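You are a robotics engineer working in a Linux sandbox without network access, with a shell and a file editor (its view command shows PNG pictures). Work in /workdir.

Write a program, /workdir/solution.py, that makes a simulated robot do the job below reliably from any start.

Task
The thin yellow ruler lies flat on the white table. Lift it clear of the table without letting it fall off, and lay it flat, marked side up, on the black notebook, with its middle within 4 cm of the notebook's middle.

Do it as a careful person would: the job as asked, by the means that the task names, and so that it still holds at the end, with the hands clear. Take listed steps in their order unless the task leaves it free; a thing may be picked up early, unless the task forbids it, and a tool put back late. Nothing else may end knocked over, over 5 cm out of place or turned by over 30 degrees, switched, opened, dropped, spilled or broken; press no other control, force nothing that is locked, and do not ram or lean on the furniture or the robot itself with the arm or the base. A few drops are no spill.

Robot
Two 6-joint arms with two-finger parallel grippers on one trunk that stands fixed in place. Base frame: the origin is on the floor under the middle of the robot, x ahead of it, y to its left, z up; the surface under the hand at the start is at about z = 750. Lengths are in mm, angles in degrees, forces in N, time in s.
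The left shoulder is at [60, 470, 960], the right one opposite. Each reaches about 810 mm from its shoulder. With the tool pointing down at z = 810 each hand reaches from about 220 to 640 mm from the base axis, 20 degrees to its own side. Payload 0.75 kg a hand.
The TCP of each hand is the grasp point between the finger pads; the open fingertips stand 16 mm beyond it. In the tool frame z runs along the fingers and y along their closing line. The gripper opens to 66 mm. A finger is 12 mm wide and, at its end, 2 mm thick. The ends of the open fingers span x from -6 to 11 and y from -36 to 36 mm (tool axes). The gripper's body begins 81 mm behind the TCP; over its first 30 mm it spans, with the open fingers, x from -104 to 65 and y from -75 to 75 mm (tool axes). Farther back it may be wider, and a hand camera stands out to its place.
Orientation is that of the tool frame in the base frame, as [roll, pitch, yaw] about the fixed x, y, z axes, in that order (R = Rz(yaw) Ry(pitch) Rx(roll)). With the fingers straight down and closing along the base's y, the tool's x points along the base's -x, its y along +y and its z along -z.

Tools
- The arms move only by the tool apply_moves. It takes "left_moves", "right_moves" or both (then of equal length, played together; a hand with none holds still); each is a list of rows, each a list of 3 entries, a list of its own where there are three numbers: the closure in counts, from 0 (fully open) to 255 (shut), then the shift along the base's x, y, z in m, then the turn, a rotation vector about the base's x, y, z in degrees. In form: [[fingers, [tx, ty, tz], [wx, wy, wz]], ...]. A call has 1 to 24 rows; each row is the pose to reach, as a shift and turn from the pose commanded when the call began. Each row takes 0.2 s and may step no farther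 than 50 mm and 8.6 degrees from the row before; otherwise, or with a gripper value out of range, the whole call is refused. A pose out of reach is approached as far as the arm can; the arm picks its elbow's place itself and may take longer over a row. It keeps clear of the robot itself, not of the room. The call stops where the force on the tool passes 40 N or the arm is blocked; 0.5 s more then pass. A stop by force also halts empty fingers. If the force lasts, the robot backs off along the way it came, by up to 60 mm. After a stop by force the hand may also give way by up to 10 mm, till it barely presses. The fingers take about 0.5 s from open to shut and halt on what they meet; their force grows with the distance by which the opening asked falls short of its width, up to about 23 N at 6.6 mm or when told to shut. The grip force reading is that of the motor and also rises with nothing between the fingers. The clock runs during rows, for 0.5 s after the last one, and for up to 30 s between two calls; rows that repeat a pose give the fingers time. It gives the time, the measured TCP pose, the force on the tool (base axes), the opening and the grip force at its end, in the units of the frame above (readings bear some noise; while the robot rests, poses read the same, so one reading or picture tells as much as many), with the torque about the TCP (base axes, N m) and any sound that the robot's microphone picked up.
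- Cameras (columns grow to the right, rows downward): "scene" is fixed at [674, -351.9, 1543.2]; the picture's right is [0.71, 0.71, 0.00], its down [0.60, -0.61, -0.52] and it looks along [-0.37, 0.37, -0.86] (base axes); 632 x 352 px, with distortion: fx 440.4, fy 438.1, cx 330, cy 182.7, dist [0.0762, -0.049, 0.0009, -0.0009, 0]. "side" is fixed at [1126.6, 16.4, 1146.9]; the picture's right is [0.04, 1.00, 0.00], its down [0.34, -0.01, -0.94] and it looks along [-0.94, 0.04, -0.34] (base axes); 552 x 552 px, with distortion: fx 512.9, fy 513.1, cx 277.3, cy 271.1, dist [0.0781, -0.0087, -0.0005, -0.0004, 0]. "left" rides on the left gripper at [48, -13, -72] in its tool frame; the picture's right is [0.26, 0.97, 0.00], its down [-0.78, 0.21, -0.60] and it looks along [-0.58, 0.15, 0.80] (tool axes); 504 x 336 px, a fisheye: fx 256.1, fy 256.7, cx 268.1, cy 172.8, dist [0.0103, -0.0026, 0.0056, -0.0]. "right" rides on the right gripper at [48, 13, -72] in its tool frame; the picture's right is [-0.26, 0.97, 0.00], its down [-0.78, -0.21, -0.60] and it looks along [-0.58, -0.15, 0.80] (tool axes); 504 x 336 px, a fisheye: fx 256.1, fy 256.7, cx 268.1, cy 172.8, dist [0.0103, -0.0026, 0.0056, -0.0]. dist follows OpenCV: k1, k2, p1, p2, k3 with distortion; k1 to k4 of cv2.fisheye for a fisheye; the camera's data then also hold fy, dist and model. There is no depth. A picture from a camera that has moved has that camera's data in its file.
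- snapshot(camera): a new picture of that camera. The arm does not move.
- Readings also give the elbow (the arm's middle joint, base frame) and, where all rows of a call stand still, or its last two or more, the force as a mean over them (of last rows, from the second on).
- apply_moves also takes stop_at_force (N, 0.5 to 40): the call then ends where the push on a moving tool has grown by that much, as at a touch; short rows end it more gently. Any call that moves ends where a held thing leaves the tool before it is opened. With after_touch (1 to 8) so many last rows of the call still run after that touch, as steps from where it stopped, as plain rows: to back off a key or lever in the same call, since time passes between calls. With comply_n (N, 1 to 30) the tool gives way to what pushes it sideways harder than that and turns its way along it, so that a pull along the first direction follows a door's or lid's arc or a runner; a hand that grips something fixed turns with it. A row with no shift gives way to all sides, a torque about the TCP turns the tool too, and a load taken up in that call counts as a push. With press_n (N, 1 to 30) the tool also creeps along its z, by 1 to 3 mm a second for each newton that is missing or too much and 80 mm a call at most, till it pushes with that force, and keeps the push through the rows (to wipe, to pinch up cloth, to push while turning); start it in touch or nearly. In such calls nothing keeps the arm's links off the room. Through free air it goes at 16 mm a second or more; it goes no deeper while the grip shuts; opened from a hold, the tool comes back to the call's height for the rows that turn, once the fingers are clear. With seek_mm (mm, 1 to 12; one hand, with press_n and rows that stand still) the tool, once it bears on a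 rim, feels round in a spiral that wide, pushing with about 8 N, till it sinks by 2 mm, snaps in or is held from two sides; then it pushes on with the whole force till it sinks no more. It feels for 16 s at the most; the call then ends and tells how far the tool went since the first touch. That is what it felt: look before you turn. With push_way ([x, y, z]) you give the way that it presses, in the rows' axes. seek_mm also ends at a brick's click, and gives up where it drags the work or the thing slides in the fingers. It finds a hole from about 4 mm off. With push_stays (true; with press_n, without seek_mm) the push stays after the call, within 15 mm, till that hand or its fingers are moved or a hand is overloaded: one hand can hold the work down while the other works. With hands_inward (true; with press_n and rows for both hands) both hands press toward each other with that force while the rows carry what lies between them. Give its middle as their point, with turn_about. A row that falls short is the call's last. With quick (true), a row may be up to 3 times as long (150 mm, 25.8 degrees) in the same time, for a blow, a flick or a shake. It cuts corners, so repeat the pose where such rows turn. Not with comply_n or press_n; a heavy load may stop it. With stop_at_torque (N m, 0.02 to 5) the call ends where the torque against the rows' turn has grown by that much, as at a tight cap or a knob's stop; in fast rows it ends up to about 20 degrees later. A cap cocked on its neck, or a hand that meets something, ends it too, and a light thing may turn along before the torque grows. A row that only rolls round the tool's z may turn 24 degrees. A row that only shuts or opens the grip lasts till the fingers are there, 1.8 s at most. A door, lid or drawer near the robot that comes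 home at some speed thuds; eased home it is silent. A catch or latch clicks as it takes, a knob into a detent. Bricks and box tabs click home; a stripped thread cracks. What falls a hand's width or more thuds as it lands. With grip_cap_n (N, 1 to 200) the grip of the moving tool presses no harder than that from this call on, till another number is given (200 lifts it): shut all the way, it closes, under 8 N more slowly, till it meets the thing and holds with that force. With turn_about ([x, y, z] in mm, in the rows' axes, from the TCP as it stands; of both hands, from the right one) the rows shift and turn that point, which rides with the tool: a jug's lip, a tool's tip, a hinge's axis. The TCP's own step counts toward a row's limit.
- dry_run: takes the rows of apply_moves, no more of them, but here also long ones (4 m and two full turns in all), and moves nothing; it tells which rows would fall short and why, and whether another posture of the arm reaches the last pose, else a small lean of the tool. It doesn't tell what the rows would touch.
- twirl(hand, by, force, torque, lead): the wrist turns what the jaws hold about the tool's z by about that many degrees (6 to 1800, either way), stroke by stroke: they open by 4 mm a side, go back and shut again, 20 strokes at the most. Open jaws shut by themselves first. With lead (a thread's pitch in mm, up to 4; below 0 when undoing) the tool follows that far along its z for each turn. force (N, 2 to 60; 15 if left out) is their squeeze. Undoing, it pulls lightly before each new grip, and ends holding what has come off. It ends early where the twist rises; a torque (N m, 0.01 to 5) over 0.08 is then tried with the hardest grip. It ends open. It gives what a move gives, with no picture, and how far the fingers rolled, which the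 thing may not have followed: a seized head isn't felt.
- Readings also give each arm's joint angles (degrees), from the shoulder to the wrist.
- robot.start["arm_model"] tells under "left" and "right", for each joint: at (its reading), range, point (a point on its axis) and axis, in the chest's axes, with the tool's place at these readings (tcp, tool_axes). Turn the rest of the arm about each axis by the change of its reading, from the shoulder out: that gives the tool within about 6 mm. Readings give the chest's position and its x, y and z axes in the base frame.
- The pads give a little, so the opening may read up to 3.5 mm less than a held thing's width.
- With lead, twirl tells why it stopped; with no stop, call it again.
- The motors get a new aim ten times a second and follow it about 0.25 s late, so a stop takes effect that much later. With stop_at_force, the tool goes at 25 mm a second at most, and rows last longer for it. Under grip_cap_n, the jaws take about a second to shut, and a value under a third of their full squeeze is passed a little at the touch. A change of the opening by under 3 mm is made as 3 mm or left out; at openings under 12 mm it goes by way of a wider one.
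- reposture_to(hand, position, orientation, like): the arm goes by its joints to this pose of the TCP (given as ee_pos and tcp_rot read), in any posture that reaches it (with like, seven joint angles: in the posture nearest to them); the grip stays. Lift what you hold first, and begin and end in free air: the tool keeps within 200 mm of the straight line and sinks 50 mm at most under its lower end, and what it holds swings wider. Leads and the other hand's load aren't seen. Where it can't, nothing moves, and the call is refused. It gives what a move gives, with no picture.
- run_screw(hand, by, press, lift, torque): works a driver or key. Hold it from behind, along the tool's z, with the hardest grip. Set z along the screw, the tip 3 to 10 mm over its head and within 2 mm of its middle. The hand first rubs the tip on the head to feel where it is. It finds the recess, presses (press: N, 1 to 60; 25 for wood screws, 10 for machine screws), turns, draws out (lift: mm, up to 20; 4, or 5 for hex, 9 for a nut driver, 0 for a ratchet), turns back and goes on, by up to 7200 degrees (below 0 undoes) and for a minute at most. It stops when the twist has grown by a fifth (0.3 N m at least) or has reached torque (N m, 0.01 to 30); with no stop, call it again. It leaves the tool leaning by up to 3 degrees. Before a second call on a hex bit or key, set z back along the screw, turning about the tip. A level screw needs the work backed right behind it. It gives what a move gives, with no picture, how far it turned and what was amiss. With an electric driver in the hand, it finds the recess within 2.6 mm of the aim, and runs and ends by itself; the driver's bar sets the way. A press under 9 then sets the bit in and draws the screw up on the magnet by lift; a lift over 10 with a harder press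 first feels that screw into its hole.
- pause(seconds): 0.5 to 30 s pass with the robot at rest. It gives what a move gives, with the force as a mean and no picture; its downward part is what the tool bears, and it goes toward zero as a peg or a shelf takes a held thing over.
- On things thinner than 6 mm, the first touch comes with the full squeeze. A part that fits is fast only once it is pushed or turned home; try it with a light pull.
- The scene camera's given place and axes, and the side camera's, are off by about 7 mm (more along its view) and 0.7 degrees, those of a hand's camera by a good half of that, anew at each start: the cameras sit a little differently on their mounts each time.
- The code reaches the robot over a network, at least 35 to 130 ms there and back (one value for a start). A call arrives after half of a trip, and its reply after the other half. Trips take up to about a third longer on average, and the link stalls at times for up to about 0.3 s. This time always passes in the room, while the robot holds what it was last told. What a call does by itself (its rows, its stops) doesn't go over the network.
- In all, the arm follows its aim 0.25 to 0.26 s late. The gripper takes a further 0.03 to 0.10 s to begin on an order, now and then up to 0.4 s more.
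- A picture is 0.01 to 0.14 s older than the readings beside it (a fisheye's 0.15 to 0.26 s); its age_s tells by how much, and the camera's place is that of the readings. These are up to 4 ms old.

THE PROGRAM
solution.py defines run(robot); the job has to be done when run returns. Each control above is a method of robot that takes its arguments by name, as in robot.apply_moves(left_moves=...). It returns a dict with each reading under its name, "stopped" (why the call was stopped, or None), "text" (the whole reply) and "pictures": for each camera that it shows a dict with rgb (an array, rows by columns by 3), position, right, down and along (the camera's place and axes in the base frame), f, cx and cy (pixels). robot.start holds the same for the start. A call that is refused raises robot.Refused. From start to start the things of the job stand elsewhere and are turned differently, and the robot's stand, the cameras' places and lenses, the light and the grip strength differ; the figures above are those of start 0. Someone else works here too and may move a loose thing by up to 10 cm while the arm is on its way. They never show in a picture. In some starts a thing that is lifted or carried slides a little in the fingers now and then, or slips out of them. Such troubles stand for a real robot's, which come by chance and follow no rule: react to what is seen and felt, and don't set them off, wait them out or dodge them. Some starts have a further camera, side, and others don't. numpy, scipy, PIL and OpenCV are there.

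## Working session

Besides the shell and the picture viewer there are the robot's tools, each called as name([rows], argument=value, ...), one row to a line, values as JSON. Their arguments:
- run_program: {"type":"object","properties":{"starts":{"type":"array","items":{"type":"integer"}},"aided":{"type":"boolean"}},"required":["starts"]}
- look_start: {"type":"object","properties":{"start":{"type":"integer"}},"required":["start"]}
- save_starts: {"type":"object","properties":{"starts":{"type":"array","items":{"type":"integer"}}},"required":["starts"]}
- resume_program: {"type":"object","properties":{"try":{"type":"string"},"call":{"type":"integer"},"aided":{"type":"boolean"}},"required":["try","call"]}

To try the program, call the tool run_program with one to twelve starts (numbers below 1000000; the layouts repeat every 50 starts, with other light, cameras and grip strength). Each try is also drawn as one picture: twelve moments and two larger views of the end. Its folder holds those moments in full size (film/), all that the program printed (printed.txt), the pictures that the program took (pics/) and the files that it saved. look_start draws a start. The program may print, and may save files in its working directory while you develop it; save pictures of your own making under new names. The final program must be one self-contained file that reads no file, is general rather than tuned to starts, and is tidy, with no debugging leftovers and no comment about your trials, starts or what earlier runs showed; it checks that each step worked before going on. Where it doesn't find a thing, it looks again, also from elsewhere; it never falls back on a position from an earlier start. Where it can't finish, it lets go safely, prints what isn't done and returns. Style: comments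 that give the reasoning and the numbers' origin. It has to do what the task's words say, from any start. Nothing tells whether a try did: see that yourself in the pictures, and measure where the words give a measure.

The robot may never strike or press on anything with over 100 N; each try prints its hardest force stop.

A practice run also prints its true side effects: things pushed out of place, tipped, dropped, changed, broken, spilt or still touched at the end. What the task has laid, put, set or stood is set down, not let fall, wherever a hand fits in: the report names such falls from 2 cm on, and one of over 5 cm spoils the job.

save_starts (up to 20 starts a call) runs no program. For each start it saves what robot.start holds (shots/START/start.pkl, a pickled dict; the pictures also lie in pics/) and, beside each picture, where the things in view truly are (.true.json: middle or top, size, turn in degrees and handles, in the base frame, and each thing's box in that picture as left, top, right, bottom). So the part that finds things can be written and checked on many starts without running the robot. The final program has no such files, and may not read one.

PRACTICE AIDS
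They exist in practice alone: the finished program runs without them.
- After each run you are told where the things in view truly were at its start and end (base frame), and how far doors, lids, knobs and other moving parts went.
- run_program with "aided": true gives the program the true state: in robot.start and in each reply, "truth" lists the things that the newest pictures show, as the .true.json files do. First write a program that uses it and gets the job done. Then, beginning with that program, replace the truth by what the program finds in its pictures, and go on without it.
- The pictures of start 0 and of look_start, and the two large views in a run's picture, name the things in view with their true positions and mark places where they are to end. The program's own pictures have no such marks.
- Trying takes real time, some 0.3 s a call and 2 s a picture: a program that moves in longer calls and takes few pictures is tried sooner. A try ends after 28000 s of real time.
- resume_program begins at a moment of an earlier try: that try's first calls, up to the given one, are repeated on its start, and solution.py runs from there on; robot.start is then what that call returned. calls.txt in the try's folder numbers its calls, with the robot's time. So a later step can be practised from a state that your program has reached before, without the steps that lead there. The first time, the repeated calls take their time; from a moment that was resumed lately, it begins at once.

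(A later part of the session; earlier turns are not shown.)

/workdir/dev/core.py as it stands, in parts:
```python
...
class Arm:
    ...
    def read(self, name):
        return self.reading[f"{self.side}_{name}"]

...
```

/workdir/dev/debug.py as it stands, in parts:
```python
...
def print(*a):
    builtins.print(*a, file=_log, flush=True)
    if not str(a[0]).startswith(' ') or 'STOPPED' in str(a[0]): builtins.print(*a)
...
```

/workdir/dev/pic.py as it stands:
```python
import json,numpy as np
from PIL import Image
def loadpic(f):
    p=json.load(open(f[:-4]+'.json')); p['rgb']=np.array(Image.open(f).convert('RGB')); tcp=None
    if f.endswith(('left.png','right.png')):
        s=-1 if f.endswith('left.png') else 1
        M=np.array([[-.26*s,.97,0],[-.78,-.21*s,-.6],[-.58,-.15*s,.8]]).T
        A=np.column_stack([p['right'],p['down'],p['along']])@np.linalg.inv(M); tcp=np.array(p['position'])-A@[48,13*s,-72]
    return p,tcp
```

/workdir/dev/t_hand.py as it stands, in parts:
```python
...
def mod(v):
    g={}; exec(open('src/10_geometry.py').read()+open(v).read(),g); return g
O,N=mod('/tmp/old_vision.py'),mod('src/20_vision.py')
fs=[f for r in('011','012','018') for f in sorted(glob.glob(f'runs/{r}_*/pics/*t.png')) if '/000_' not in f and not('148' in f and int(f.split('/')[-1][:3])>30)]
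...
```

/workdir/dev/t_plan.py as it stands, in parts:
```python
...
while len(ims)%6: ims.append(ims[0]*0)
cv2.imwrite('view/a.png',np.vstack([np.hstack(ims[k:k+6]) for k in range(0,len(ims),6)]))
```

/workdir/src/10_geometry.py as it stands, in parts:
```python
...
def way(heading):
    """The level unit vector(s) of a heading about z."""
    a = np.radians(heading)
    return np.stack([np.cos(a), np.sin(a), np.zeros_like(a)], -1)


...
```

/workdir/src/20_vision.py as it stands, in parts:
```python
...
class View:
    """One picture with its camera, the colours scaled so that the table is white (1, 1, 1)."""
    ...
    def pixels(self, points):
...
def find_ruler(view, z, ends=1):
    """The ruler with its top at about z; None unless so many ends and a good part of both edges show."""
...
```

run_program(starts=[301,302,305,307,308,310,313,314,315,316,317,318])

```text
start 301: the program ran to its end; ended at 92 s after 53 calls; force stops 0; side effects: none; picture: runs/022_start301/film.png
truly, at the start (base frame, mm): ruler middle [474.0, 130.0, 751.0], turned -129.0 degrees; notebook middle [431.0, -191.0, 756.0], turned -94.0 degrees
truly, at the end (base frame, mm): ruler middle [438.0, -207.0, 764.0], turned 170.0 degrees; notebook middle [431.0, -190.0, 756.0], turned -94.0 degrees; pencil middle [362.0, 550.0, 754.0], turned 90.0 degrees
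Done: the ruler lies on the notebook.

start 302: the program ran to its end; ended at 87 s after 50 calls; force stops 0; side effects: none; picture: runs/022_start302/film.png
truly, at the start (base frame, mm): ruler middle [486.0, 245.0, 751.0], turned 112.0 degrees; notebook middle [554.0, -110.0, 756.0], turned 106.0 degrees; pencil middle [420.0, 528.0, 754.0], turned 90.0 degrees
truly, at the end (base frame, mm): ruler middle [556.0, -112.0, 764.0], turned 15.0 degrees; notebook middle [555.0, -113.0, 756.0], turned 106.0 degrees; pencil middle [420.0, 528.0, 754.0], turned 90.0 degrees
Done: the ruler lies on the notebook.

start 305: the program ran to its end; ended at 105 s after 61 calls; force stops 0; side effects: none; picture: runs/022_start305/film.png
truly, at the start (base frame, mm): ruler middle [490.0, 134.0, 751.0], turned -68.0 degrees; notebook middle [509.0, -177.0, 756.0], turned -175.0 degrees; top muslin square middle [746.0, 104.0, 757.0], its own corners [[867.0, 3.0, 757.0], [873.0, 218.0, 757.0], [636.0, 216.0, 758.0], [604.0, -26.0, 756.0]], 100% lying open; muslin square middle [745.0, 105.0, 756.0], its own corners [[867.0, -15.0, 753.0], [876.0, 227.0, 761.0], [628.0, 226.0, 754.0], [602.0, -23.0, 756.0]], 100% lying open; muslin square middle [749.0, 107.0, 754.0], its own corners [[883.0, -15.0, 753.0], [882.0, 237.0, 753.0], [621.0, 229.0, 752.0], [603.0, -27.0, 752.0]], 100% lying open; muslin square middle [752.0, 112.0, 751.0], its own corners [[899.0, 0.0, 751.0], [887.0, 227.0, 751.0], [623.0, 240.0, 751.0], [593.0, -21.0, 752.0]], 100% lying open; muslin square middle [756.0, 107.0, 755.0], its own corners [[882.0, -1.0, 755.0], [899.0, 219.0, 755.0], [633.0, 238.0, 754.0], [602.0, -31.0, 752.0]], 100% lying open; muslin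 square middle [756.0, 111.0, 753.0], its own corners [[895.0, -8.0, 752.0], [884.0, 239.0, 752.0], [632.0, 240.0, 753.0], [605.0, -30.0, 752.0]], 100% lying open; muslin square middle [760.0, 115.0, 753.0], its own corners [[893.0, 0.0, 753.0], [899.0, 229.0, 751.0], [649.0, 240.0, 753.0], [591.0, -12.0, 751.0]], 100% lying open; muslin square middle [759.0, 111.0, 750.0], its own corners [[903.0, -8.0, 750.0], [895.0, 235.0, 750.0], [634.0, 240.0, 750.0], [597.0, -28.0, 751.0]], 100% lying open; muslin square middle [762.0, 107.0, 752.0], its own corners [[892.0, -13.0, 752.0], [902.0, 232.0, 750.0], [643.0, 236.0, 752.0], [606.0, -30.0, 751.0]], 100% lying open; pencil middle [377.0, 500.0, 754.0], turned 90.0 degrees
truly, at the end (base frame, mm): ruler middle [502.0, -182.0, 764.0], turned -88.0 degrees; notebook middle [506.0, -177.0, 756.0], turned -176.0 degrees
Trouble: the ruler doesn't lie where this grasp was planned for
Done: the ruler lies on the notebook.

start 307: the program ran to its end; ended at 86 s after 52 calls; force stops 0; side effects: none; picture: runs/022_start307/film.png
truly, at the start (base frame, mm): ruler middle [334.0, 172.0, 751.0], turned 125.0 degrees; notebook middle [453.0, -223.0, 756.0], turned 104.0 degrees; pencil middle [320.0, 422.0, 754.0], turned 90.0 degrees; top muslin square middle [646.0, 104.0, 757.0], its own corners [[767.0, 3.0, 757.0], [773.0, 218.0, 757.0], [536.0, 216.0, 758.0], [504.0, -26.0, 756.0]], 100% lying open; muslin square middle [645.0, 105.0, 756.0], its own corners [[767.0, -15.0, 753.0], [776.0, 227.0, 761.0], [528.0, 226.0, 754.0], [502.0, -23.0, 756.0]], 100% lying open; muslin square middle [649.0, 107.0, 754.0], its own corners [[783.0, -15.0, 753.0], [782.0, 237.0, 753.0], [521.0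, 229.0, 752.0], [503.0, -27.0, 752.0]], 100% lying open; muslin square middle [656.0, 107.0, 755.0], its own corners [[782.0, -1.0, 755.0], [799.0, 219.0, 755.0], [533.0, 238.0, 754.0], [502.0, -31.0, 752.0]], 100% lying open; muslin square middle [652.0, 112.0, 751.0], its own corners [[799.0, 0.0, 751.0], [787.0, 227.0, 751.0], [523.0, 240.0, 751.0], [493.0, -21.0, 752.0]], 100% lying open; muslin square middle [656.0, 111.0, 753.0], its own corners [[795.0, -8.0, 752.0], [784.0, 239.0, 752.0], [532.0, 240.0, 753.0], [505.0, -30.0, 752.0]], 100% lying open; muslin square middle [660.0, 115.0, 753.0], its own corners [[793.0, 0.0, 753.0], [799.0, 229.0, 751.0], [549.0, 240.0, 753.0], [491.0, -12.0, 751.0]], 100% lying open; muslin square middle [662.0, 107.0, 752.0], its own corners [[792.0, -13.0, 752.0], [802.0, 232.0, 750.0], [543.0, 236.0, 752.0], [506.0, -30.0, 751.0]], 100% lying open
truly, at the end (base frame, mm): ruler middle [452.0, -214.0, 764.0], turned 20.0 degrees; notebook middle [454.0, -224.0, 756.0], turned 104.0 degrees; pencil middle [320.0, 422.0, 754.0], turned 90.0 degrees
Done: the ruler lies on the notebook.

start 308: the program ran to its end; ended at 98 s after 57 calls; force stops 0; side effects: none; picture: runs/022_start308/film.png
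truly, at the start (base frame, mm): ruler middle [417.0, 209.0, 751.0], turned -44.0 degrees; notebook middle [375.0, -139.0, 756.0], turned -12.0 degrees; pencil middle [370.0, 485.0, 754.0], turned 90.0 degrees; top muslin square middle [696.0, 154.0, 757.0], its own corners [[817.0, 54.0, 757.0], [823.0, 268.0, 757.0], [586.0, 266.0, 758.0], [554.0, 24.0, 756.0]], 100% lying open; muslin square middle [695.0, 155.0, 756.0], its own corners [[817.0, 35.0, 753.0], [826.0, 277.0, 761.0], [578.0, 276.0, 754.0], [552.0, 28.0, 756.0]], 100% lying open; muslin square middle [702.0, 163.0, 751.0], its own corners [[849.0, 51.0, 751.0], [837.0, 278.0, 751.0], [573.0, 290.0, 751.0], [543.0, 29.0, 752.0]], 100% lying open; muslin square middle [699.0, 157.0, 754.0], its own corners [[833.0, 36.0, 753.0], [831.0, 287.0, 753.0], [571.0, 280.0, 752.0], [553.0, 24.0, 752.0]], 100% lying open; muslin square middle [706.0, 157.0, 755.0], its own corners [[832.0, 49.0, 755.0], [848.0, 269.0, 755.0], [583.0, 289.0, 754.0], [552.0, 19.0, 752.0]], 100% lying open; muslin square middle [706.0, 161.0, 753.0], its own corners [[845.0, 42.0, 752.0], [834.0, 289.0, 752.0], [582.0, 290.0, 753.0], [555.0, 20.0, 752.0]], 100% lying open; muslin square middle [710.0, 165.0, 753.0], its own corners [[843.0, 50.0, 753.0], [849.0, 279.0, 751.0], [599.0, 290.0, 753.0], [541.0, 38.0, 751.0]], 100% lying open; muslin square middle [709.0, 161.0, 750.0], its own corners [[853.0, 43.0, 750.0], [845.0, 286.0, 750.0], [584.0, 290.0, 750.0], [547.0, 23.0, 751.0]], 100% lying open; muslin square middle [712.0, 157.0, 752.0], its own corners [[842.0, 38.0, 752.0], [852.0, 282.0, 750.0], [593.0, 286.0, 752.0], [556.0, 20.0, 751.0]], 100% lying open
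truly, at the end (base frame, mm): ruler middle [373.0, -131.0, 764.0], turned -107.0 degrees; notebook middle [373.0, -138.0, 756.0], turned -12.0 degrees; pencil middle [370.0, 485.0, 754.0], turned 90.0 degrees
Done: the ruler lies on the notebook.

start 310: the program ran to its end; ended at 69 s after 42 calls; force stops 0; side effects: none; picture: runs/022_start310/film.png
truly, at the start (base frame, mm): ruler middle [454.0, 157.0, 751.0], turned -129.0 degrees; notebook middle [550.0, -155.0, 756.0], turned 154.0 degrees; pencil middle [420.0, 482.0, 754.0], turned 90.0 degrees
truly, at the end (base frame, mm): ruler middle [560.0, -157.0, 764.0], turned -115.0 degrees; notebook middle [548.0, -154.0, 756.0], turned 154.0 degrees; pencil middle [420.0, 482.0, 754.0], turned 90.0 degrees
Trouble: the ruler doesn't lie where this grasp was planned for
Done: the ruler lies on the notebook.

start 313: the program ran to its end; ended at 93 s after 53 calls; force stops 0; side effects: none; picture: runs/022_start313/film.png
truly, at the start (base frame, mm): ruler middle [390.0, 264.0, 751.0], turned 49.0 degrees; notebook middle [593.0, -98.0, 756.0], turned -174.0 degrees; pencil middle [463.0, 550.0, 754.0], turned 90.0 degrees; top muslin square middle [696.0, 154.0, 757.0], its own corners [[817.0, 53.0, 757.0], [823.0, 268.0, 757.0], [586.0, 266.0, 758.0], [554.0, 24.0, 756.0]], 100% lying open; muslin square middle [695.0, 155.0, 756.0], its own corners [[817.0, 35.0, 753.0], [826.0, 277.0, 761.0], [578.0, 276.0, 754.0], [552.0, 27.0, 756.0]], 100% lying open; muslin square middle [702.0, 162.0, 751.0], its own corners [[849.0, 50.0, 751.0], [837.0, 277.0, 751.0], [573.0, 290.0, 751.0], [543.0, 29.0, 752.0]], 100% lying open; muslin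 square middle [699.0, 157.0, 754.0], its own corners [[833.0, 35.0, 753.0], [832.0, 287.0, 753.0], [571.0, 279.0, 752.0], [553.0, 23.0, 752.0]], 100% lying open; muslin square middle [706.0, 157.0, 755.0], its own corners [[832.0, 49.0, 755.0], [849.0, 269.0, 755.0], [583.0, 288.0, 754.0], [552.0, 19.0, 752.0]], 100% lying open; muslin square middle [706.0, 161.0, 753.0], its own corners [[845.0, 42.0, 752.0], [834.0, 289.0, 752.0], [582.0, 290.0, 753.0], [555.0, 20.0, 752.0]], 100% lying open; muslin square middle [710.0, 165.0, 753.0], its own corners [[843.0, 50.0, 753.0], [849.0, 279.0, 751.0], [599.0, 290.0, 753.0], [541.0, 38.0, 751.0]], 100% lying open; muslin square middle [709.0, 161.0, 750.0], its own corners [[853.0, 42.0, 750.0], [845.0, 285.0, 750.0], [584.0, 290.0, 750.0], [547.0, 22.0, 751.0]], 100% lying open; muslin square middle [712.0, 157.0, 752.0], its own corners [[842.0, 37.0, 752.0], [852.0, 282.0, 750.0], [593.0, 286.0, 752.0], [556.0, 20.0, 751.0]], 100% lying open
truly, at the end (base frame, mm): ruler middle [604.0, -102.0, 764.0], turned 39.0 degrees; notebook middle [594.0, -99.0, 756.0], turned -174.0 degrees; pencil middle [463.0, 550.0, 754.0], turned 90.0 degrees
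Done: the ruler lies on the notebook.

start 314: the program ran to its end; ended at 87 s after 52 calls; force stops 0; side effects: none; picture: runs/022_start314/film.png
truly, at the start (base frame, mm): ruler middle [494.0, 169.0, 751.0], turned -81.0 degrees; notebook middle [555.0, -118.0, 756.0], turned 6.0 degrees; pencil middle [420.0, 550.0, 754.0], turned 90.0 degrees
truly, at the end (base frame, mm): ruler middle [547.0, -117.0, 764.0], turned -93.0 degrees; notebook middle [551.0, -118.0, 756.0], turned 6.0 degrees; pencil middle [420.0, 550.0, 754.0], turned 90.0 degrees
Done: the ruler lies on the notebook.

start 315: the program ran to its end; ended at 103 s after 63 calls; force stops 0; side effects: none; picture: runs/022_start315/film.png
truly, at the start (base frame, mm): ruler middle [386.0, 229.0, 751.0], turned 129.0 degrees; notebook middle [585.0, -67.0, 756.0], turned -61.0 degrees; pencil middle [423.0, 600.0, 754.0], turned 90.0 degrees; top muslin square middle [696.0, 204.0, 757.0], its own corners [[817.0, 103.0, 757.0], [823.0, 318.0, 757.0], [586.0, 316.0, 758.0], [554.0, 74.0, 756.0]], 100% lying open; muslin square middle [695.0, 205.0, 756.0], its own corners [[817.0, 85.0, 753.0], [826.0, 327.0, 761.0], [578.0, 326.0, 754.0], [552.0, 77.0, 756.0]], 100% lying open; muslin square middle [699.0, 207.0, 754.0], its own corners [[833.0, 85.0, 753.0], [832.0, 337.0, 753.0], [571.0, 329.0, 752.0], [553.0, 73.0, 752.0]], 100% lying open; muslin square middle [706.0, 207.0, 755.0], its own corners [[832.0, 99.0, 755.0], [849.0, 319.0, 755.0], [583.0, 338.0, 754.0], [552.0, 69.0, 752.0]], 100% lying open; muslin square middle [702.0, 212.0, 751.0], its own corners [[849.0, 100.0, 751.0], [837.0, 327.0, 751.0], [573.0, 340.0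, 751.0], [543.0, 79.0, 752.0]], 100% lying open; muslin square middle [706.0, 211.0, 753.0], its own corners [[845.0, 92.0, 752.0], [834.0, 339.0, 752.0], [582.0, 340.0, 753.0], [555.0, 70.0, 752.0]], 100% lying open; muslin square middle [710.0, 215.0, 753.0], its own corners [[843.0, 100.0, 753.0], [849.0, 329.0, 751.0], [599.0, 340.0, 753.0], [541.0, 88.0, 751.0]], 100% lying open; muslin square middle [709.0, 211.0, 750.0], its own corners [[853.0, 92.0, 750.0], [845.0, 335.0, 750.0], [584.0, 340.0, 750.0], [547.0, 72.0, 751.0]], 100% lying open; muslin square middle [712.0, 207.0, 752.0], its own corners [[842.0, 87.0, 752.0], [852.0, 332.0, 750.0], [593.0, 336.0, 752.0], [556.0, 70.0, 751.0]], 100% lying open
truly, at the end (base frame, mm): ruler middle [588.0, -62.0, 764.0], turned 31.0 degrees; notebook middle [584.0, -66.0, 756.0], turned -61.0 degrees; pencil middle [423.0, 600.0, 754.0], turned 90.0 degrees
Trouble: the ruler doesn't lie where this grasp was planned for
Done: the ruler lies on the notebook.

start 316: the program ran to its end; ended at 88 s after 51 calls; force stops 0; side effects: none; picture: runs/022_start316/film.png
truly, at the start (base frame, mm): ruler middle [337.0, 169.0, 751.0], turned -48.0 degrees; notebook middle [429.0, -167.0, 756.0], turned 148.0 degrees; top muslin square middle [646.0, 104.0, 757.0], its own corners [[767.0, 3.0, 757.0], [773.0, 218.0, 757.0], [536.0, 216.0, 758.0], [504.0, -26.0, 756.0]], 100% lying open; muslin square middle [645.0, 105.0, 756.0], its own corners [[767.0, -15.0, 753.0], [776.0, 227.0, 761.0], [528.0, 226.0, 754.0], [502.0, -23.0, 756.0]], 100% lying open; muslin square middle [649.0, 107.0, 754.0], its own corners [[783.0, -15.0, 753.0], [782.0, 237.0, 753.0], [521.0, 229.0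, 752.0], [503.0, -27.0, 752.0]], 100% lying open; muslin square middle [652.0, 112.0, 751.0], its own corners [[799.0, 0.0, 751.0], [787.0, 227.0, 751.0], [523.0, 240.0, 751.0], [493.0, -21.0, 752.0]], 100% lying open; muslin square middle [656.0, 107.0, 755.0], its own corners [[782.0, -1.0, 755.0], [799.0, 219.0, 755.0], [533.0, 238.0, 754.0], [502.0, -31.0, 752.0]], 100% lying open; muslin square middle [656.0, 111.0, 753.0], its own corners [[795.0, -8.0, 752.0], [784.0, 239.0, 752.0], [532.0, 240.0, 753.0], [505.0, -30.0, 752.0]], 100% lying open; muslin square middle [660.0, 115.0, 753.0], its own corners [[793.0, 0.0, 753.0], [799.0, 229.0, 751.0], [549.0, 240.0, 753.0], [491.0, -12.0, 751.0]], 100% lying open; muslin square middle [662.0, 107.0, 752.0], its own corners [[792.0, -13.0, 752.0], [802.0, 232.0, 750.0], [543.0, 236.0, 752.0], [506.0, -30.0, 751.0]], 100% lying open; pencil middle [417.0, 500.0, 754.0], turned 90.0 degrees
truly, at the end (base frame, mm): ruler middle [427.0, -160.0, 764.0], turned -122.0 degrees; notebook middle [429.0, -167.0, 756.0], turned 148.0 degrees; pencil middle [417.0, 500.0, 754.0], turned 90.0 degrees
Done: the ruler lies on the notebook.

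start 317: the program ran to its end; ended at 95 s after 56 calls; force stops 0; side effects: none; picture: runs/022_start317/film.png
truly, at the start (base frame, mm): ruler middle [543.0, 199.0, 751.0], turned -79.0 degrees; notebook middle [551.0, -160.0, 756.0], turned -123.0 degrees; top muslin square middle [746.0, 154.0, 757.0], its own corners [[867.0, 53.0, 757.0], [873.0, 268.0, 757.0], [636.0, 266.0, 758.0], [604.0, 24.0, 756.0]], 100% lying open; muslin square middle [745.0, 155.0, 756.0], its own corners [[867.0, 35.0, 753.0], [876.0, 277.0, 761.0], [628.0, 276.0, 754.0], [602.0, 27.0, 756.0]], 100% lying open; muslin square middle [749.0, 157.0, 754.0], its own corners [[883.0, 35.0, 753.0], [882.0, 287.0, 753.0], [621.0, 279.0, 752.0], [603.0, 23.0, 752.0]], 100% lying open; muslin square middle [752.0, 162.0, 751.0], its own corners [[899.0, 50.0, 751.0], [887.0, 277.0, 751.0], [623.0, 290.0, 751.0], [593.0, 29.0, 752.0]], 100% lying open; muslin square middle [756.0, 157.0, 755.0], its own corners [[882.0, 49.0, 755.0], [899.0, 269.0, 755.0], [633.0, 288.0, 754.0], [602.0, 19.0, 752.0]], 100% lying open; muslin square middle [756.0, 161.0, 753.0], its own corners [[895.0, 42.0, 752.0], [884.0, 289.0, 752.0], [632.0, 290.0, 753.0], [605.0, 20.0, 752.0]], 100% lying open; muslin square middle [760.0, 165.0, 753.0], its own corners [[893.0, 50.0, 753.0], [899.0, 279.0, 751.0], [649.0, 290.0, 753.0], [591.0, 38.0, 751.0]], 100% lying open; muslin square middle [759.0, 161.0, 750.0], its own corners [[903.0, 42.0, 750.0], [895.0, 285.0, 750.0], [634.0, 290.0, 750.0], [597.0, 22.0, 751.0]], 100% lying open; muslin square middle [762.0, 157.0, 752.0], its own corners [[892.0, 37.0, 752.0], [902.0, 282.0, 750.0], [643.0, 286.0, 752.0], [606.0, 20.0, 751.0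]], 100% lying open
truly, at the end (base frame, mm): ruler middle [551.0, -171.0, 764.0], turned 157.0 degrees; notebook middle [553.0, -158.0, 756.0], turned -123.0 degrees; pencil middle [483.0, 550.0, 754.0], turned 90.0 degrees
Done: the ruler lies on the notebook.

start 318: the program ran to its end; ended at 60 s after 34 calls; force stops 0; side effects: none; picture: runs/022_start318/film.png
truly, at the start (base frame, mm): ruler middle [389.0, 170.0, 751.0], turned -65.0 degrees; notebook middle [336.0, -98.0, 756.0], turned 176.0 degrees; pencil middle [370.0, 459.0, 754.0], turned 90.0 degrees; muslin square middle [695.0, 105.0, 756.0], its own corners [[817.0, -15.0, 753.0], [826.0, 227.0, 761.0], [578.0, 226.0, 754.0], [552.0, -23.0, 756.0]], 100% lying open; top muslin square middle [696.0, 104.0, 757.0], its own corners [[817.0, 3.0, 757.0], [823.0, 218.0, 757.0], [586.0, 216.0, 758.0], [554.0, -26.0, 756.0]], 100% lying open; muslin square middle [702.0, 112.0, 751.0], its own corners [[849.0, 0.0, 751.0], [837.0, 227.0, 751.0], [573.0, 240.0, 751.0], [543.0, -21.0, 752.0]], 100% lying open; muslin square middle [699.0, 107.0, 754.0], its own corners [[833.0, -15.0, 753.0], [832.0, 237.0, 753.0], [571.0, 229.0, 752.0], [553.0, -27.0, 752.0]], 100% lying open; muslin square middle [706.0, 107.0, 755.0], its own corners [[832.0, -1.0, 755.0], [849.0, 219.0, 755.0], [583.0, 238.0, 754.0], [552.0, -31.0, 752.0]], 100% lying open; muslin square middle [706.0, 111.0, 753.0], its own corners [[845.0, -8.0, 752.0], [834.0, 239.0, 752.0], [582.0, 240.0, 753.0], [555.0, -30.0, 752.0]], 100% lying open; muslin square middle [710.0, 115.0, 753.0], its own corners [[843.0, 0.0, 753.0], [849.0, 229.0, 751.0], [599.0, 240.0, 753.0], [541.0, -12.0, 751.0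]], 100% lying open; muslin square middle [712.0, 107.0, 752.0], its own corners [[842.0, -13.0, 752.0], [852.0, 232.0, 750.0], [593.0, 236.0, 752.0], [556.0, -30.0, 751.0]], 100% lying open
truly, at the end (base frame, mm): ruler middle [344.0, -98.0, 764.0], turned -82.0 degrees; notebook middle [333.0, -98.0, 756.0], turned 177.0 degrees; pencil middle [370.0, 459.0, 754.0], turned 90.0 degrees
Done: the ruler lies on the notebook.
```

```bash
cd /workdir; cmp solution.py /tmp/clean_v2.py && echo same
```

```text
same
```

run_program(starts=[319,320,321,322,323,325,326,327,328,329,330,331])

```text
start 319: the program ran to its end; ended at 84 s after 50 calls; force stops 0; side effects: none; picture: runs/023_start319/film.png
truly, at the start (base frame, mm): ruler middle [309.0, 189.0, 751.0], turned -64.0 degrees; notebook middle [438.0, -136.0, 756.0], turned 173.0 degrees; top muslin square middle [646.0, 154.0, 757.0], its own corners [[767.0, 54.0, 757.0], [773.0, 268.0, 757.0], [536.0, 266.0, 758.0], [504.0, 24.0, 756.0]], 100% lying open; muslin square middle [645.0, 155.0, 756.0], its own corners [[767.0, 35.0, 753.0], [776.0, 277.0, 761.0], [528.0, 276.0, 754.0], [502.0, 28.0, 756.0]], 100% lying open; muslin square middle [649.0, 157.0, 754.0], its own corners [[783.0, 36.0, 753.0], [781.0, 287.0, 753.0], [521.0, 280.0, 752.0], [503.0, 24.0, 752.0]], 100% lying open; muslin square middle [656.0, 157.0, 755.0], its own corners [[782.0, 49.0, 755.0], [798.0, 269.0, 755.0], [533.0, 289.0, 754.0], [502.0, 19.0, 752.0]], 100% lying open; muslin square middle [652.0, 163.0, 751.0], its own corners [[799.0, 51.0, 751.0], [787.0, 278.0, 751.0], [523.0, 290.0, 751.0], [493.0, 29.0, 752.0]], 100% lying open; muslin square middle [656.0, 161.0, 753.0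], its own corners [[795.0, 42.0, 752.0], [784.0, 289.0, 752.0], [532.0, 290.0, 753.0], [505.0, 20.0, 752.0]], 100% lying open; muslin square middle [660.0, 165.0, 753.0], its own corners [[793.0, 50.0, 753.0], [799.0, 279.0, 751.0], [549.0, 290.0, 753.0], [491.0, 38.0, 751.0]], 100% lying open; muslin square middle [662.0, 157.0, 752.0], its own corners [[792.0, 38.0, 752.0], [802.0, 282.0, 750.0], [543.0, 286.0, 752.0], [506.0, 20.0, 751.0]], 100% lying open; pencil middle [320.0, 493.0, 754.0], turned 90.0 degrees
truly, at the end (base frame, mm): ruler middle [429.0, -134.0, 764.0], turned -99.0 degrees; notebook middle [438.0, -136.0, 756.0], turned 173.0 degrees; pencil middle [320.0, 493.0, 754.0], turned 90.0 degrees
Done: the ruler lies on the notebook.

start 320: the program ran to its end; ended at 91 s after 53 calls; force stops 0; side effects: none; picture: runs/023_start320/film.png
truly, at the start (base frame, mm): ruler middle [404.0, 221.0, 751.0], turned 116.0 degrees; notebook middle [476.0, -78.0, 756.0], turned 176.0 degrees; top muslin square middle [696.0, 204.0, 757.0], its own corners [[817.0, 103.0, 757.0], [823.0, 318.0, 757.0], [586.0, 316.0, 758.0], [554.0, 74.0, 756.0]], 100% lying open; muslin square middle [695.0, 205.0, 756.0], its own corners [[817.0, 85.0, 753.0], [826.0, 327.0, 761.0], [578.0, 326.0, 754.0], [552.0, 77.0, 756.0]], 100% lying open; muslin square middle [699.0, 207.0, 754.0], its own corners [[833.0, 85.0, 753.0], [832.0, 337.0, 753.0], [571.0, 329.0, 752.0], [553.0, 73.0, 752.0]], 100% lying open; muslin square middle [706.0, 207.0, 755.0], its own corners [[832.0, 99.0, 755.0], [849.0, 319.0, 755.0], [583.0, 338.0, 754.0], [552.0, 69.0, 752.0]], 100% lying open; muslin square middle [702.0, 212.0, 751.0], its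 own corners [[849.0, 100.0, 751.0], [837.0, 327.0, 751.0], [573.0, 340.0, 751.0], [543.0, 79.0, 752.0]], 100% lying open; muslin square middle [706.0, 211.0, 753.0], its own corners [[845.0, 92.0, 752.0], [834.0, 339.0, 752.0], [582.0, 340.0, 753.0], [555.0, 70.0, 752.0]], 100% lying open; muslin square middle [710.0, 215.0, 753.0], its own corners [[843.0, 100.0, 753.0], [849.0, 329.0, 751.0], [599.0, 340.0, 753.0], [541.0, 88.0, 751.0]], 100% lying open; muslin square middle [709.0, 211.0, 750.0], its own corners [[853.0, 92.0, 750.0], [845.0, 335.0, 750.0], [584.0, 340.0, 750.0], [547.0, 72.0, 751.0]], 100% lying open; muslin square middle [712.0, 207.0, 752.0], its own corners [[842.0, 87.0, 752.0], [852.0, 332.0, 750.0], [593.0, 336.0, 752.0], [556.0, 70.0, 751.0]], 100% lying open; pencil middle [370.0, 554.0, 754.0], turned 90.0 degrees
truly, at the end (base frame, mm): ruler middle [472.0, -72.0, 764.0], turned 82.0 degrees; notebook middle [476.0, -78.0, 756.0], turned 176.0 degrees; pencil middle [370.0, 554.0, 754.0], turned 90.0 degrees
Done: the ruler lies on the notebook.

start 321: the program ran to its end; ended at 56 s after 33 calls; force stops 2, the hardest at 40 N; side effects: none; picture: runs/023_start321/film.png
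truly, at the start (base frame, mm): ruler middle [314.0, 272.0, 751.0], turned 137.0 degrees; notebook middle [396.0, 2.0, 756.0], turned -4.0 degrees; pencil middle [398.0, 550.0, 754.0], turned 90.0 degrees; top muslin square middle [646.0, 154.0, 757.0], its own corners [[767.0, 53.0, 757.0], [773.0, 268.0, 757.0], [536.0, 266.0, 758.0], [504.0, 24.0, 756.0]], 100% lying open; muslin square middle [645.0, 155.0, 756.0], its own corners [[767.0, 35.0, 753.0], [776.0, 277.0, 761.0], [528.0, 276.0, 754.0], [502.0, 27.0, 756.0]], 100% lying open; muslin square middle [649.0, 157.0, 754.0], its own corners [[783.0, 35.0, 753.0], [782.0, 287.0, 753.0], [521.0, 279.0, 752.0], [503.0, 23.0, 752.0]], 100% lying open; muslin square middle [656.0, 157.0, 755.0], its own corners [[782.0, 49.0, 755.0], [799.0, 269.0, 755.0], [533.0, 288.0, 754.0], [502.0, 19.0, 752.0]], 100% lying open; muslin square middle [652.0, 162.0, 751.0], its own corners [[799.0, 50.0, 751.0], [787.0, 277.0, 751.0], [523.0, 290.0, 751.0], [493.0, 29.0, 752.0]], 100% lying open; muslin square middle [656.0, 161.0, 753.0], its own corners [[795.0, 42.0, 752.0], [784.0, 289.0, 752.0], [532.0, 290.0, 753.0], [505.0, 20.0, 752.0]], 100% lying open; muslin square middle [660.0, 165.0, 753.0], its own corners [[793.0, 50.0, 753.0], [799.0, 279.0, 751.0], [549.0, 290.0, 753.0], [491.0, 38.0, 751.0]], 100% lying open; muslin square middle [659.0, 161.0, 750.0], its own corners [[803.0, 42.0, 750.0], [795.0, 285.0, 750.0], [534.0, 290.0, 750.0], [497.0, 22.0, 751.0]], 100% lying open; muslin square middle [662.0, 157.0, 752.0], its own corners [[792.0, 37.0, 752.0], [802.0, 282.0, 750.0], [543.0, 286.0, 752.0], [506.0, 20.0, 751.0]], 100% lying open
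truly, at the end (base frame, mm): ruler middle [376.0, 7.0, 764.0], turned 89.0 degrees; notebook middle [394.0, 2.0, 756.0], turned -4.0 degrees; pencil middle [398.0, 550.0, 754.0], turned 90.0 degrees
Done: the ruler lies on the notebook.

start 322: the program ran to its end; ended at 88 s after 53 calls; force stops 0; side effects: none; picture: runs/023_start322/film.png
truly, at the start (base frame, mm): ruler middle [374.0, 146.0, 751.0], turned 76.0 degrees; notebook middle [417.0, -270.0, 756.0], turned -177.0 degrees; top muslin square middle [696.0, 54.0, 757.0], its own corners [[817.0, -47.0, 757.0], [823.0, 168.0, 757.0], [586.0, 166.0, 758.0], [554.0, -76.0, 756.0]], 100% lying open; muslin square middle [695.0, 55.0, 756.0], its own corners [[817.0, -65.0, 753.0], [826.0, 177.0, 761.0], [578.0, 176.0, 754.0], [552.0, -73.0, 756.0]], 100% lying open; muslin square middle [699.0, 57.0, 754.0], its own corners [[833.0, -65.0, 753.0], [832.0, 187.0, 753.0], [571.0, 179.0, 752.0], [553.0, -77.0, 752.0]], 100% lying open; muslin square middle [702.0, 62.0, 751.0], its own corners [[849.0, -50.0, 751.0], [837.0, 177.0, 751.0], [573.0, 190.0, 751.0], [543.0, -71.0, 752.0]], 100% lying open; muslin square middle [706.0, 57.0, 755.0], its own corners [[832.0, -51.0, 755.0], [849.0, 169.0, 755.0], [583.0, 188.0, 754.0], [552.0, -81.0, 752.0]], 100% lying open; pencil middle [291.0, 450.0, 754.0], turned 90.0 degrees; muslin square middle [706.0, 61.0, 753.0], its own corners [[845.0, -58.0, 752.0], [834.0, 189.0, 752.0], [582.0, 190.0, 753.0], [555.0, -80.0, 752.0]], 100% lying open; muslin square middle [710.0, 65.0, 753.0], its own corners [[843.0, -50.0, 753.0], [849.0, 179.0, 751.0], [599.0, 190.0, 753.0], [541.0, -62.0, 751.0]], 100% lying open
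truly, at the end (base frame, mm): ruler middle [408.0, -261.0, 764.0], turned 93.0 degrees; notebook middle [421.0, -270.0, 756.0], turned -177.0 degrees; pencil middle [291.0, 450.0, 754.0], turned 90.0 degrees
Done: the ruler lies on the notebook.

start 323: the program ran to its end; ended at 94 s after 55 calls; force stops 0; side effects: none; picture: runs/023_start323/film.png
truly, at the start (base frame, mm): ruler middle [406.0, 141.0, 751.0], turned 112.0 degrees; notebook middle [427.0, -139.0, 756.0], turned -78.0 degrees; pencil middle [320.0, 417.0, 754.0], turned 90.0 degrees; top muslin square middle [646.0, 104.0, 757.0], its own corners [[767.0, 3.0, 757.0], [773.0, 218.0, 757.0], [536.0, 216.0, 758.0], [504.0, -26.0, 756.0]], 100% lying open; muslin square middle [645.0, 105.0, 756.0], its own corners [[767.0, -15.0, 753.0], [776.0, 227.0, 761.0], [528.0, 226.0, 754.0], [502.0, -23.0, 756.0]], 100% lying open; muslin square middle [649.0, 107.0, 754.0], its own corners [[783.0, -15.0, 753.0], [782.0, 237.0, 753.0], [521.0, 229.0, 752.0], [503.0, -27.0, 752.0]], 100% lying open; muslin square middle [656.0, 107.0, 755.0], its own corners [[782.0, -1.0, 755.0], [799.0, 219.0, 755.0], [533.0, 238.0, 754.0], [502.0, -31.0, 752.0]], 100% lying open; muslin square middle [652.0, 112.0, 751.0], its own corners [[799.0, 0.0, 751.0], [787.0, 227.0, 751.0], [523.0, 240.0, 751.0], [493.0, -21.0, 752.0]], 100% lying open; muslin square middle [656.0, 111.0, 753.0], its own corners [[795.0, -8.0, 752.0], [784.0, 239.0, 752.0], [532.0, 240.0, 753.0], [505.0, -30.0, 752.0]], 100% lying open; muslin square middle [660.0, 115.0, 753.0], its own corners [[793.0, 0.0, 753.0], [799.0, 229.0, 751.0], [549.0, 240.0, 753.0], [491.0, -12.0, 751.0]], 100% lying open
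truly, at the end (base frame, mm): ruler middle [430.0, -135.0, 764.0], turned 14.0 degrees; notebook middle [427.0, -141.0, 756.0], turned -78.0 degrees; pencil middle [320.0, 417.0, 754.0], turned 90.0 degrees
Done: the ruler lies on the notebook.

start 325: the program ran to its end; ended at 98 s after 56 calls; force stops 0; side effects: none; picture: runs/023_start325/film.png
truly, at the start (base frame, mm): ruler middle [454.0, 180.0, 751.0], turned 91.0 degrees; notebook middle [669.0, -141.0, 756.0], turned 144.0 degrees
truly, at the end (base frame, mm): ruler middle [678.0, -145.0, 764.0], turned 36.0 degrees; notebook middle [669.0, -141.0, 756.0], turned 144.0 degrees; pencil middle [502.0, 550.0, 754.0], turned 90.0 degrees
Done: the ruler lies on the notebook.

start 326: the program ran to its end; ended at 89 s after 54 calls; force stops 0; side effects: none; picture: runs/023_start326/film.png
truly, at the start (base frame, mm): ruler middle [393.0, 64.0, 751.0], turned 131.0 degrees; notebook middle [464.0, -211.0, 756.0], turned -58.0 degrees; top muslin square middle [696.0, 104.0, 757.0], its own corners [[817.0, 3.0, 757.0], [823.0, 218.0, 757.0], [586.0, 216.0, 758.0], [554.0, -26.0, 756.0]], 100% lying open; muslin square middle [695.0, 105.0, 756.0], its own corners [[817.0, -15.0, 753.0], [826.0, 227.0, 761.0], [578.0, 226.0, 754.0], [552.0, -23.0, 756.0]], 100% lying open; muslin square middle [699.0, 107.0, 754.0], its own corners [[833.0, -15.0, 753.0], [832.0, 237.0, 753.0], [571.0, 229.0, 752.0], [553.0, -27.0, 752.0]], 100% lying open; muslin square middle [706.0, 107.0, 755.0], its own corners [[832.0, -1.0, 755.0], [849.0, 219.0, 755.0], [583.0, 238.0, 754.0], [552.0, -31.0, 752.0]], 100% lying open; muslin square middle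 [702.0, 112.0, 751.0], its own corners [[849.0, 0.0, 751.0], [837.0, 227.0, 751.0], [573.0, 240.0, 751.0], [543.0, -21.0, 752.0]], 100% lying open; muslin square middle [706.0, 111.0, 753.0], its own corners [[845.0, -8.0, 752.0], [834.0, 239.0, 752.0], [582.0, 240.0, 753.0], [555.0, -30.0, 752.0]], 100% lying open; muslin square middle [710.0, 115.0, 753.0], its own corners [[843.0, 0.0, 753.0], [849.0, 229.0, 751.0], [599.0, 240.0, 753.0], [541.0, -12.0, 751.0]], 100% lying open; muslin square middle [709.0, 111.0, 750.0], its own corners [[853.0, -8.0, 750.0], [845.0, 235.0, 750.0], [584.0, 240.0, 750.0], [547.0, -28.0, 751.0]], 100% lying open; muslin square middle [712.0, 107.0, 752.0], its own corners [[842.0, -13.0, 752.0], [852.0, 232.0, 750.0], [593.0, 236.0, 752.0], [556.0, -30.0, 751.0]], 100% lying open
truly, at the end (base frame, mm): ruler middle [471.0, -214.0, 764.0], turned 23.0 degrees; notebook middle [465.0, -214.0, 756.0], turned -58.0 degrees; pencil middle [333.0, 500.0, 754.0], turned 90.0 degrees
Done: the ruler lies on the notebook.

start 327: the program ran to its end; ended at 95 s after 52 calls; force stops 0; side effects: none; picture: runs/023_start327/film.png
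truly, at the start (base frame, mm): ruler middle [538.0, 159.0, 751.0], turned 89.0 degrees; notebook middle [413.0, -160.0, 756.0], turned 75.0 degrees; pencil middle [420.0, 494.0, 754.0], turned 90.0 degrees; top muslin square middle [746.0, 154.0, 757.0], its own corners [[867.0, 53.0, 757.0], [873.0, 268.0, 757.0], [636.0, 266.0, 758.0], [604.0, 24.0, 756.0]], 100% lying open; muslin square middle [745.0, 155.0, 756.0], its own corners [[867.0, 35.0, 753.0], [876.0, 277.0, 761.0], [628.0, 276.0, 754.0], [602.0, 27.0, 756.0]], 100% lying open; muslin square middle [749.0, 157.0, 754.0], its own corners [[883.0, 35.0, 753.0], [882.0, 287.0, 753.0], [621.0, 279.0, 752.0], [603.0, 23.0, 752.0]], 100% lying open
truly, at the end (base frame, mm): ruler middle [425.0, -178.0, 764.0], turned -17.0 degrees; notebook middle [413.0, -160.0, 756.0], turned 75.0 degrees; pencil middle [420.0, 494.0, 754.0], turned 90.0 degrees
Done: the ruler lies on the notebook.

start 328: the program ran to its end; ended at 116 s after 68 calls; force stops 0; side effects: none; picture: runs/023_start328/film.png
truly, at the start (base frame, mm): ruler middle [434.0, 244.0, 751.0], turned -81.0 degrees; notebook middle [490.0, -129.0, 756.0], turned 18.0 degrees; top muslin square middle [696.0, 154.0, 757.0], its own corners [[817.0, 54.0, 757.0], [823.0, 268.0, 757.0], [586.0, 266.0, 758.0], [554.0, 24.0, 756.0]], 100% lying open; muslin square middle [695.0, 155.0, 756.0], its own corners [[817.0, 35.0, 753.0], [826.0, 277.0, 761.0], [578.0, 276.0, 754.0], [552.0, 28.0, 756.0]], 100% lying open; muslin square middle [699.0, 157.0, 754.0], its own corners [[833.0, 36.0, 753.0], [831.0, 287.0, 753.0], [571.0, 280.0, 752.0], [553.0, 24.0, 752.0]], 100% lying open; muslin square middle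 [702.0, 163.0, 751.0], its own corners [[849.0, 51.0, 751.0], [837.0, 278.0, 751.0], [573.0, 290.0, 751.0], [543.0, 29.0, 752.0]], 100% lying open; muslin square middle [706.0, 157.0, 755.0], its own corners [[832.0, 49.0, 755.0], [848.0, 269.0, 755.0], [583.0, 289.0, 754.0], [552.0, 19.0, 752.0]], 100% lying open; muslin square middle [706.0, 161.0, 753.0], its own corners [[845.0, 42.0, 752.0], [834.0, 289.0, 752.0], [582.0, 290.0, 753.0], [555.0, 20.0, 752.0]], 100% lying open; muslin square middle [710.0, 165.0, 753.0], its own corners [[843.0, 50.0, 753.0], [849.0, 279.0, 751.0], [599.0, 290.0, 753.0], [541.0, 38.0, 751.0]], 100% lying open; muslin square middle [709.0, 161.0, 750.0], its own corners [[853.0, 43.0, 750.0], [845.0, 286.0, 750.0], [584.0, 290.0, 750.0], [547.0, 23.0, 751.0]], 100% lying open; muslin square middle [712.0, 157.0, 752.0], its own corners [[842.0, 38.0, 752.0], [852.0, 282.0, 750.0], [593.0, 286.0, 752.0], [556.0, 20.0, 751.0]], 100% lying open; pencil middle [370.0, 514.0, 754.0], turned 90.0 degrees
truly, at the end (base frame, mm): ruler middle [494.0, -129.0, 764.0], turned -63.0 degrees; notebook middle [489.0, -130.0, 756.0], turned 18.0 degrees; pencil middle [370.0, 514.0, 754.0], turned 90.0 degrees
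Trouble: the ruler doesn't lie where this grasp was planned for
Done: the ruler lies on the notebook.

start 329: the program ran to its end; ended at 54 s after 31 calls; force stops 0; side effects: none; picture: runs/023_start329/film.png
truly, at the start (base frame, mm): ruler middle [401.0, 112.0, 751.0], turned 53.0 degrees; notebook middle [453.0, -151.0, 756.0], turned 165.0 degrees; top muslin square middle [746.0, 154.0, 757.0], its own corners [[867.0, 54.0, 757.0], [873.0, 268.0, 757.0], [636.0, 266.0, 758.0], [604.0, 24.0, 756.0]], 100% lying open; muslin square middle [745.0, 155.0, 756.0], its own corners [[867.0, 35.0, 753.0], [876.0, 277.0, 761.0], [628.0, 276.0, 754.0], [602.0, 28.0, 756.0]], 100% lying open; muslin square middle [749.0, 157.0, 754.0], its own corners [[883.0, 36.0, 753.0], [881.0, 287.0, 753.0], [621.0, 280.0, 752.0], [603.0, 24.0, 752.0]], 100% lying open; pencil middle [420.0, 465.0, 754.0], turned 90.0 degrees; muslin square middle [752.0, 163.0, 751.0], its own corners [[899.0, 51.0, 751.0], [887.0, 278.0, 751.0], [623.0, 290.0, 751.0], [593.0, 29.0, 752.0]], 100% lying open; muslin square middle [756.0, 157.0, 755.0], its own corners [[882.0, 49.0, 755.0], [898.0, 269.0, 755.0], [633.0, 289.0, 754.0], [602.0, 19.0, 752.0]], 100% lying open; muslin square middle [756.0, 161.0, 753.0], its own corners [[895.0, 42.0, 752.0], [884.0, 289.0, 752.0], [632.0, 290.0, 753.0], [605.0, 20.0, 752.0]], 100% lying open; muslin square middle [760.0, 165.0, 753.0], its own corners [[893.0, 50.0, 753.0], [899.0, 279.0, 751.0], [649.0, 290.0, 753.0], [591.0, 38.0, 751.0]], 100% lying open; muslin square middle [759.0, 161.0, 750.0], its own corners [[903.0, 43.0, 750.0], [895.0, 286.0, 750.0], [634.0, 290.0, 750.0], [597.0, 23.0, 751.0]], 100%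 lying open; muslin square middle [762.0, 157.0, 752.0], its own corners [[892.0, 38.0, 752.0], [902.0, 282.0, 750.0], [643.0, 286.0, 752.0], [606.0, 21.0, 751.0]], 100% lying open
truly, at the end (base frame, mm): ruler middle [452.0, -152.0, 764.0], turned 88.0 degrees; notebook middle [456.0, -151.0, 756.0], turned 165.0 degrees; pencil middle [420.0, 465.0, 754.0], turned 90.0 degrees
Done: the ruler lies on the notebook.

start 330: the program ran to its end; ended at 50 s after 28 calls; force stops 0; side effects: none; picture: runs/023_start330/film.png
truly, at the start (base frame, mm): ruler middle [399.0, 240.0, 751.0], turned -110.0 degrees; notebook middle [366.0, -73.0, 756.0], turned 21.0 degrees; top muslin square middle [646.0, 204.0, 757.0], its own corners [[767.0, 103.0, 757.0], [773.0, 318.0, 757.0], [536.0, 316.0, 758.0], [504.0, 74.0, 756.0]], 100% lying open; muslin square middle [645.0, 205.0, 756.0], its own corners [[767.0, 85.0, 753.0], [776.0, 327.0, 761.0], [528.0, 326.0, 754.0], [502.0, 77.0, 756.0]], 100% lying open; muslin square middle [649.0, 207.0, 754.0], its own corners [[783.0, 85.0, 753.0], [782.0, 337.0, 753.0], [521.0, 329.0, 752.0], [503.0, 73.0, 752.0]], 100% lying open; muslin square middle [656.0, 207.0, 755.0], its own corners [[782.0, 99.0, 755.0], [799.0, 319.0, 755.0], [533.0, 338.0, 754.0], [502.0, 69.0, 752.0]], 100% lying open; muslin square middle [652.0, 212.0, 751.0], its own corners [[799.0, 100.0, 751.0], [787.0, 327.0, 751.0], [523.0, 340.0, 751.0], [493.0, 79.0, 752.0]], 100% lying open; muslin square middle [656.0, 211.0, 753.0], its own corners [[795.0, 92.0, 752.0], [784.0, 339.0, 752.0], [532.0, 340.0, 753.0], [505.0, 70.0, 752.0]], 100% lying open; muslin square middle [660.0, 215.0, 753.0], its own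 corners [[793.0, 100.0, 753.0], [799.0, 329.0, 751.0], [549.0, 340.0, 753.0], [491.0, 88.0, 751.0]], 100% lying open; muslin square middle [662.0, 207.0, 752.0], its own corners [[792.0, 87.0, 752.0], [802.0, 332.0, 750.0], [543.0, 336.0, 752.0], [506.0, 70.0, 751.0]], 100% lying open; pencil middle [399.0, 600.0, 754.0], turned 90.0 degrees
truly, at the end (base frame, mm): ruler middle [360.0, -70.0, 764.0], turned -72.0 degrees; notebook middle [365.0, -73.0, 756.0], turned 21.0 degrees; pencil middle [399.0, 600.0, 754.0], turned 90.0 degrees
Done: the ruler lies on the notebook.

start 331: the program ran to its end; ended at 91 s after 53 calls; force stops 0; side effects: none; picture: runs/023_start331/film.png
truly, at the start (base frame, mm): ruler middle [412.0, 205.0, 751.0], turned 70.0 degrees; notebook middle [494.0, -187.0, 756.0], turned -161.0 degrees; top muslin square middle [646.0, 104.0, 757.0], its own corners [[767.0, 4.0, 757.0], [773.0, 218.0, 757.0], [536.0, 216.0, 758.0], [504.0, -26.0, 756.0]], 100% lying open; muslin square middle [645.0, 105.0, 756.0], its own corners [[767.0, -15.0, 753.0], [776.0, 227.0, 761.0], [528.0, 226.0, 754.0], [502.0, -22.0, 756.0]], 100% lying open; muslin square middle [649.0, 107.0, 754.0], its own corners [[783.0, -14.0, 753.0], [781.0, 237.0, 753.0], [521.0, 230.0, 752.0], [503.0, -26.0, 752.0]], 100% lying open; muslin square middle [656.0, 107.0, 755.0], its own corners [[782.0, -1.0, 755.0], [798.0, 219.0, 755.0], [533.0, 239.0, 754.0], [502.0, -31.0, 752.0]], 100% lying open; muslin square middle [652.0, 113.0, 751.0], its own corners [[799.0, 1.0, 751.0], [787.0, 228.0, 751.0], [523.0, 240.0, 751.0], [493.0, -21.0, 752.0]], 100% lying open; muslin square middle [656.0, 111.0, 753.0], its own corners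 [[795.0, -8.0, 752.0], [784.0, 239.0, 752.0], [532.0, 240.0, 753.0], [505.0, -30.0, 752.0]], 100% lying open; muslin square middle [660.0, 115.0, 753.0], its own corners [[793.0, 0.0, 753.0], [799.0, 229.0, 751.0], [549.0, 240.0, 753.0], [491.0, -12.0, 751.0]], 100% lying open; muslin square middle [659.0, 111.0, 750.0], its own corners [[803.0, -7.0, 750.0], [795.0, 236.0, 750.0], [534.0, 240.0, 750.0], [497.0, -27.0, 751.0]], 100% lying open; muslin square middle [662.0, 107.0, 752.0], its own corners [[792.0, -12.0, 752.0], [802.0, 232.0, 750.0], [543.0, 236.0, 752.0], [506.0, -30.0, 751.0]], 100% lying open; pencil middle [405.0, 500.0, 754.0], turned 90.0 degrees
truly, at the end (base frame, mm): ruler middle [489.0, -181.0, 764.0], turned 108.0 degrees; notebook middle [491.0, -188.0, 756.0], turned -161.0 degrees; pencil middle [405.0, 500.0, 754.0], turned 90.0 degrees
Done: the ruler lies on the notebook.
```

```bash
cd /workdir; head -8 runs/023_start321/calls.txt | cut -c1-200; python3 - <<'E'
import sys,glob; sys.path.insert(0,'dev')
from pic import loadpic
exec(open('src/10_geometry.py').read()+open('src/20_vision.py').read())
ims=[]
for d in sorted(glob.glob('runs/02[23]_*')):
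    f=sorted(glob.glob(d+'/pics/*_scene.png'))[-1]; p,_=loadpic(f); v=View(p,'x'); r=find_ruler(v,765.6)
    c=np.int32(v.pixels(r.middle)); im=cv2.copyMakeBorder(p['rgb'][...,::-1],200,200,200,200,0)
    h=int(np.ptp(v.pixels(r.middle+np.outer([-1,1],way(r.heading))*170),axis=0).max()/2)+8
    im=cv2.resize(im[c[1]+200-h:c[1]+200+h,c[0]+200-h:c[0]+200+h],(250,250),interpolation=cv2.INTER_CUBIC); cv2.putText(im,d[-3:],(4,16),0,0.55,(0,255,0),1); ims.append(im)
cv2.imwrite('view/a.png',np.vstack([np.hstack(ims[k:k+6]) for k in range(0,24,6)]))
for f in sorted(glob.glob('runs/023_start321/pics/000_[lr]*.png')): print(f,loadpic(f)[1].round())
E
```

```text
1 2.2 s apply_moves
2 3.2 s apply_moves
3 4.4 s apply_moves
4 8.2 s apply_moves
5 8.3 s snapshot
6 11.6 s apply_moves
7 11.7 s snapshot
8 13.2 s apply_moves
runs/023_start321/pics/000_left.png [ 408.  348. 1016.]
runs/023_start321/pics/000_right.png [352.   2. 963.]
```

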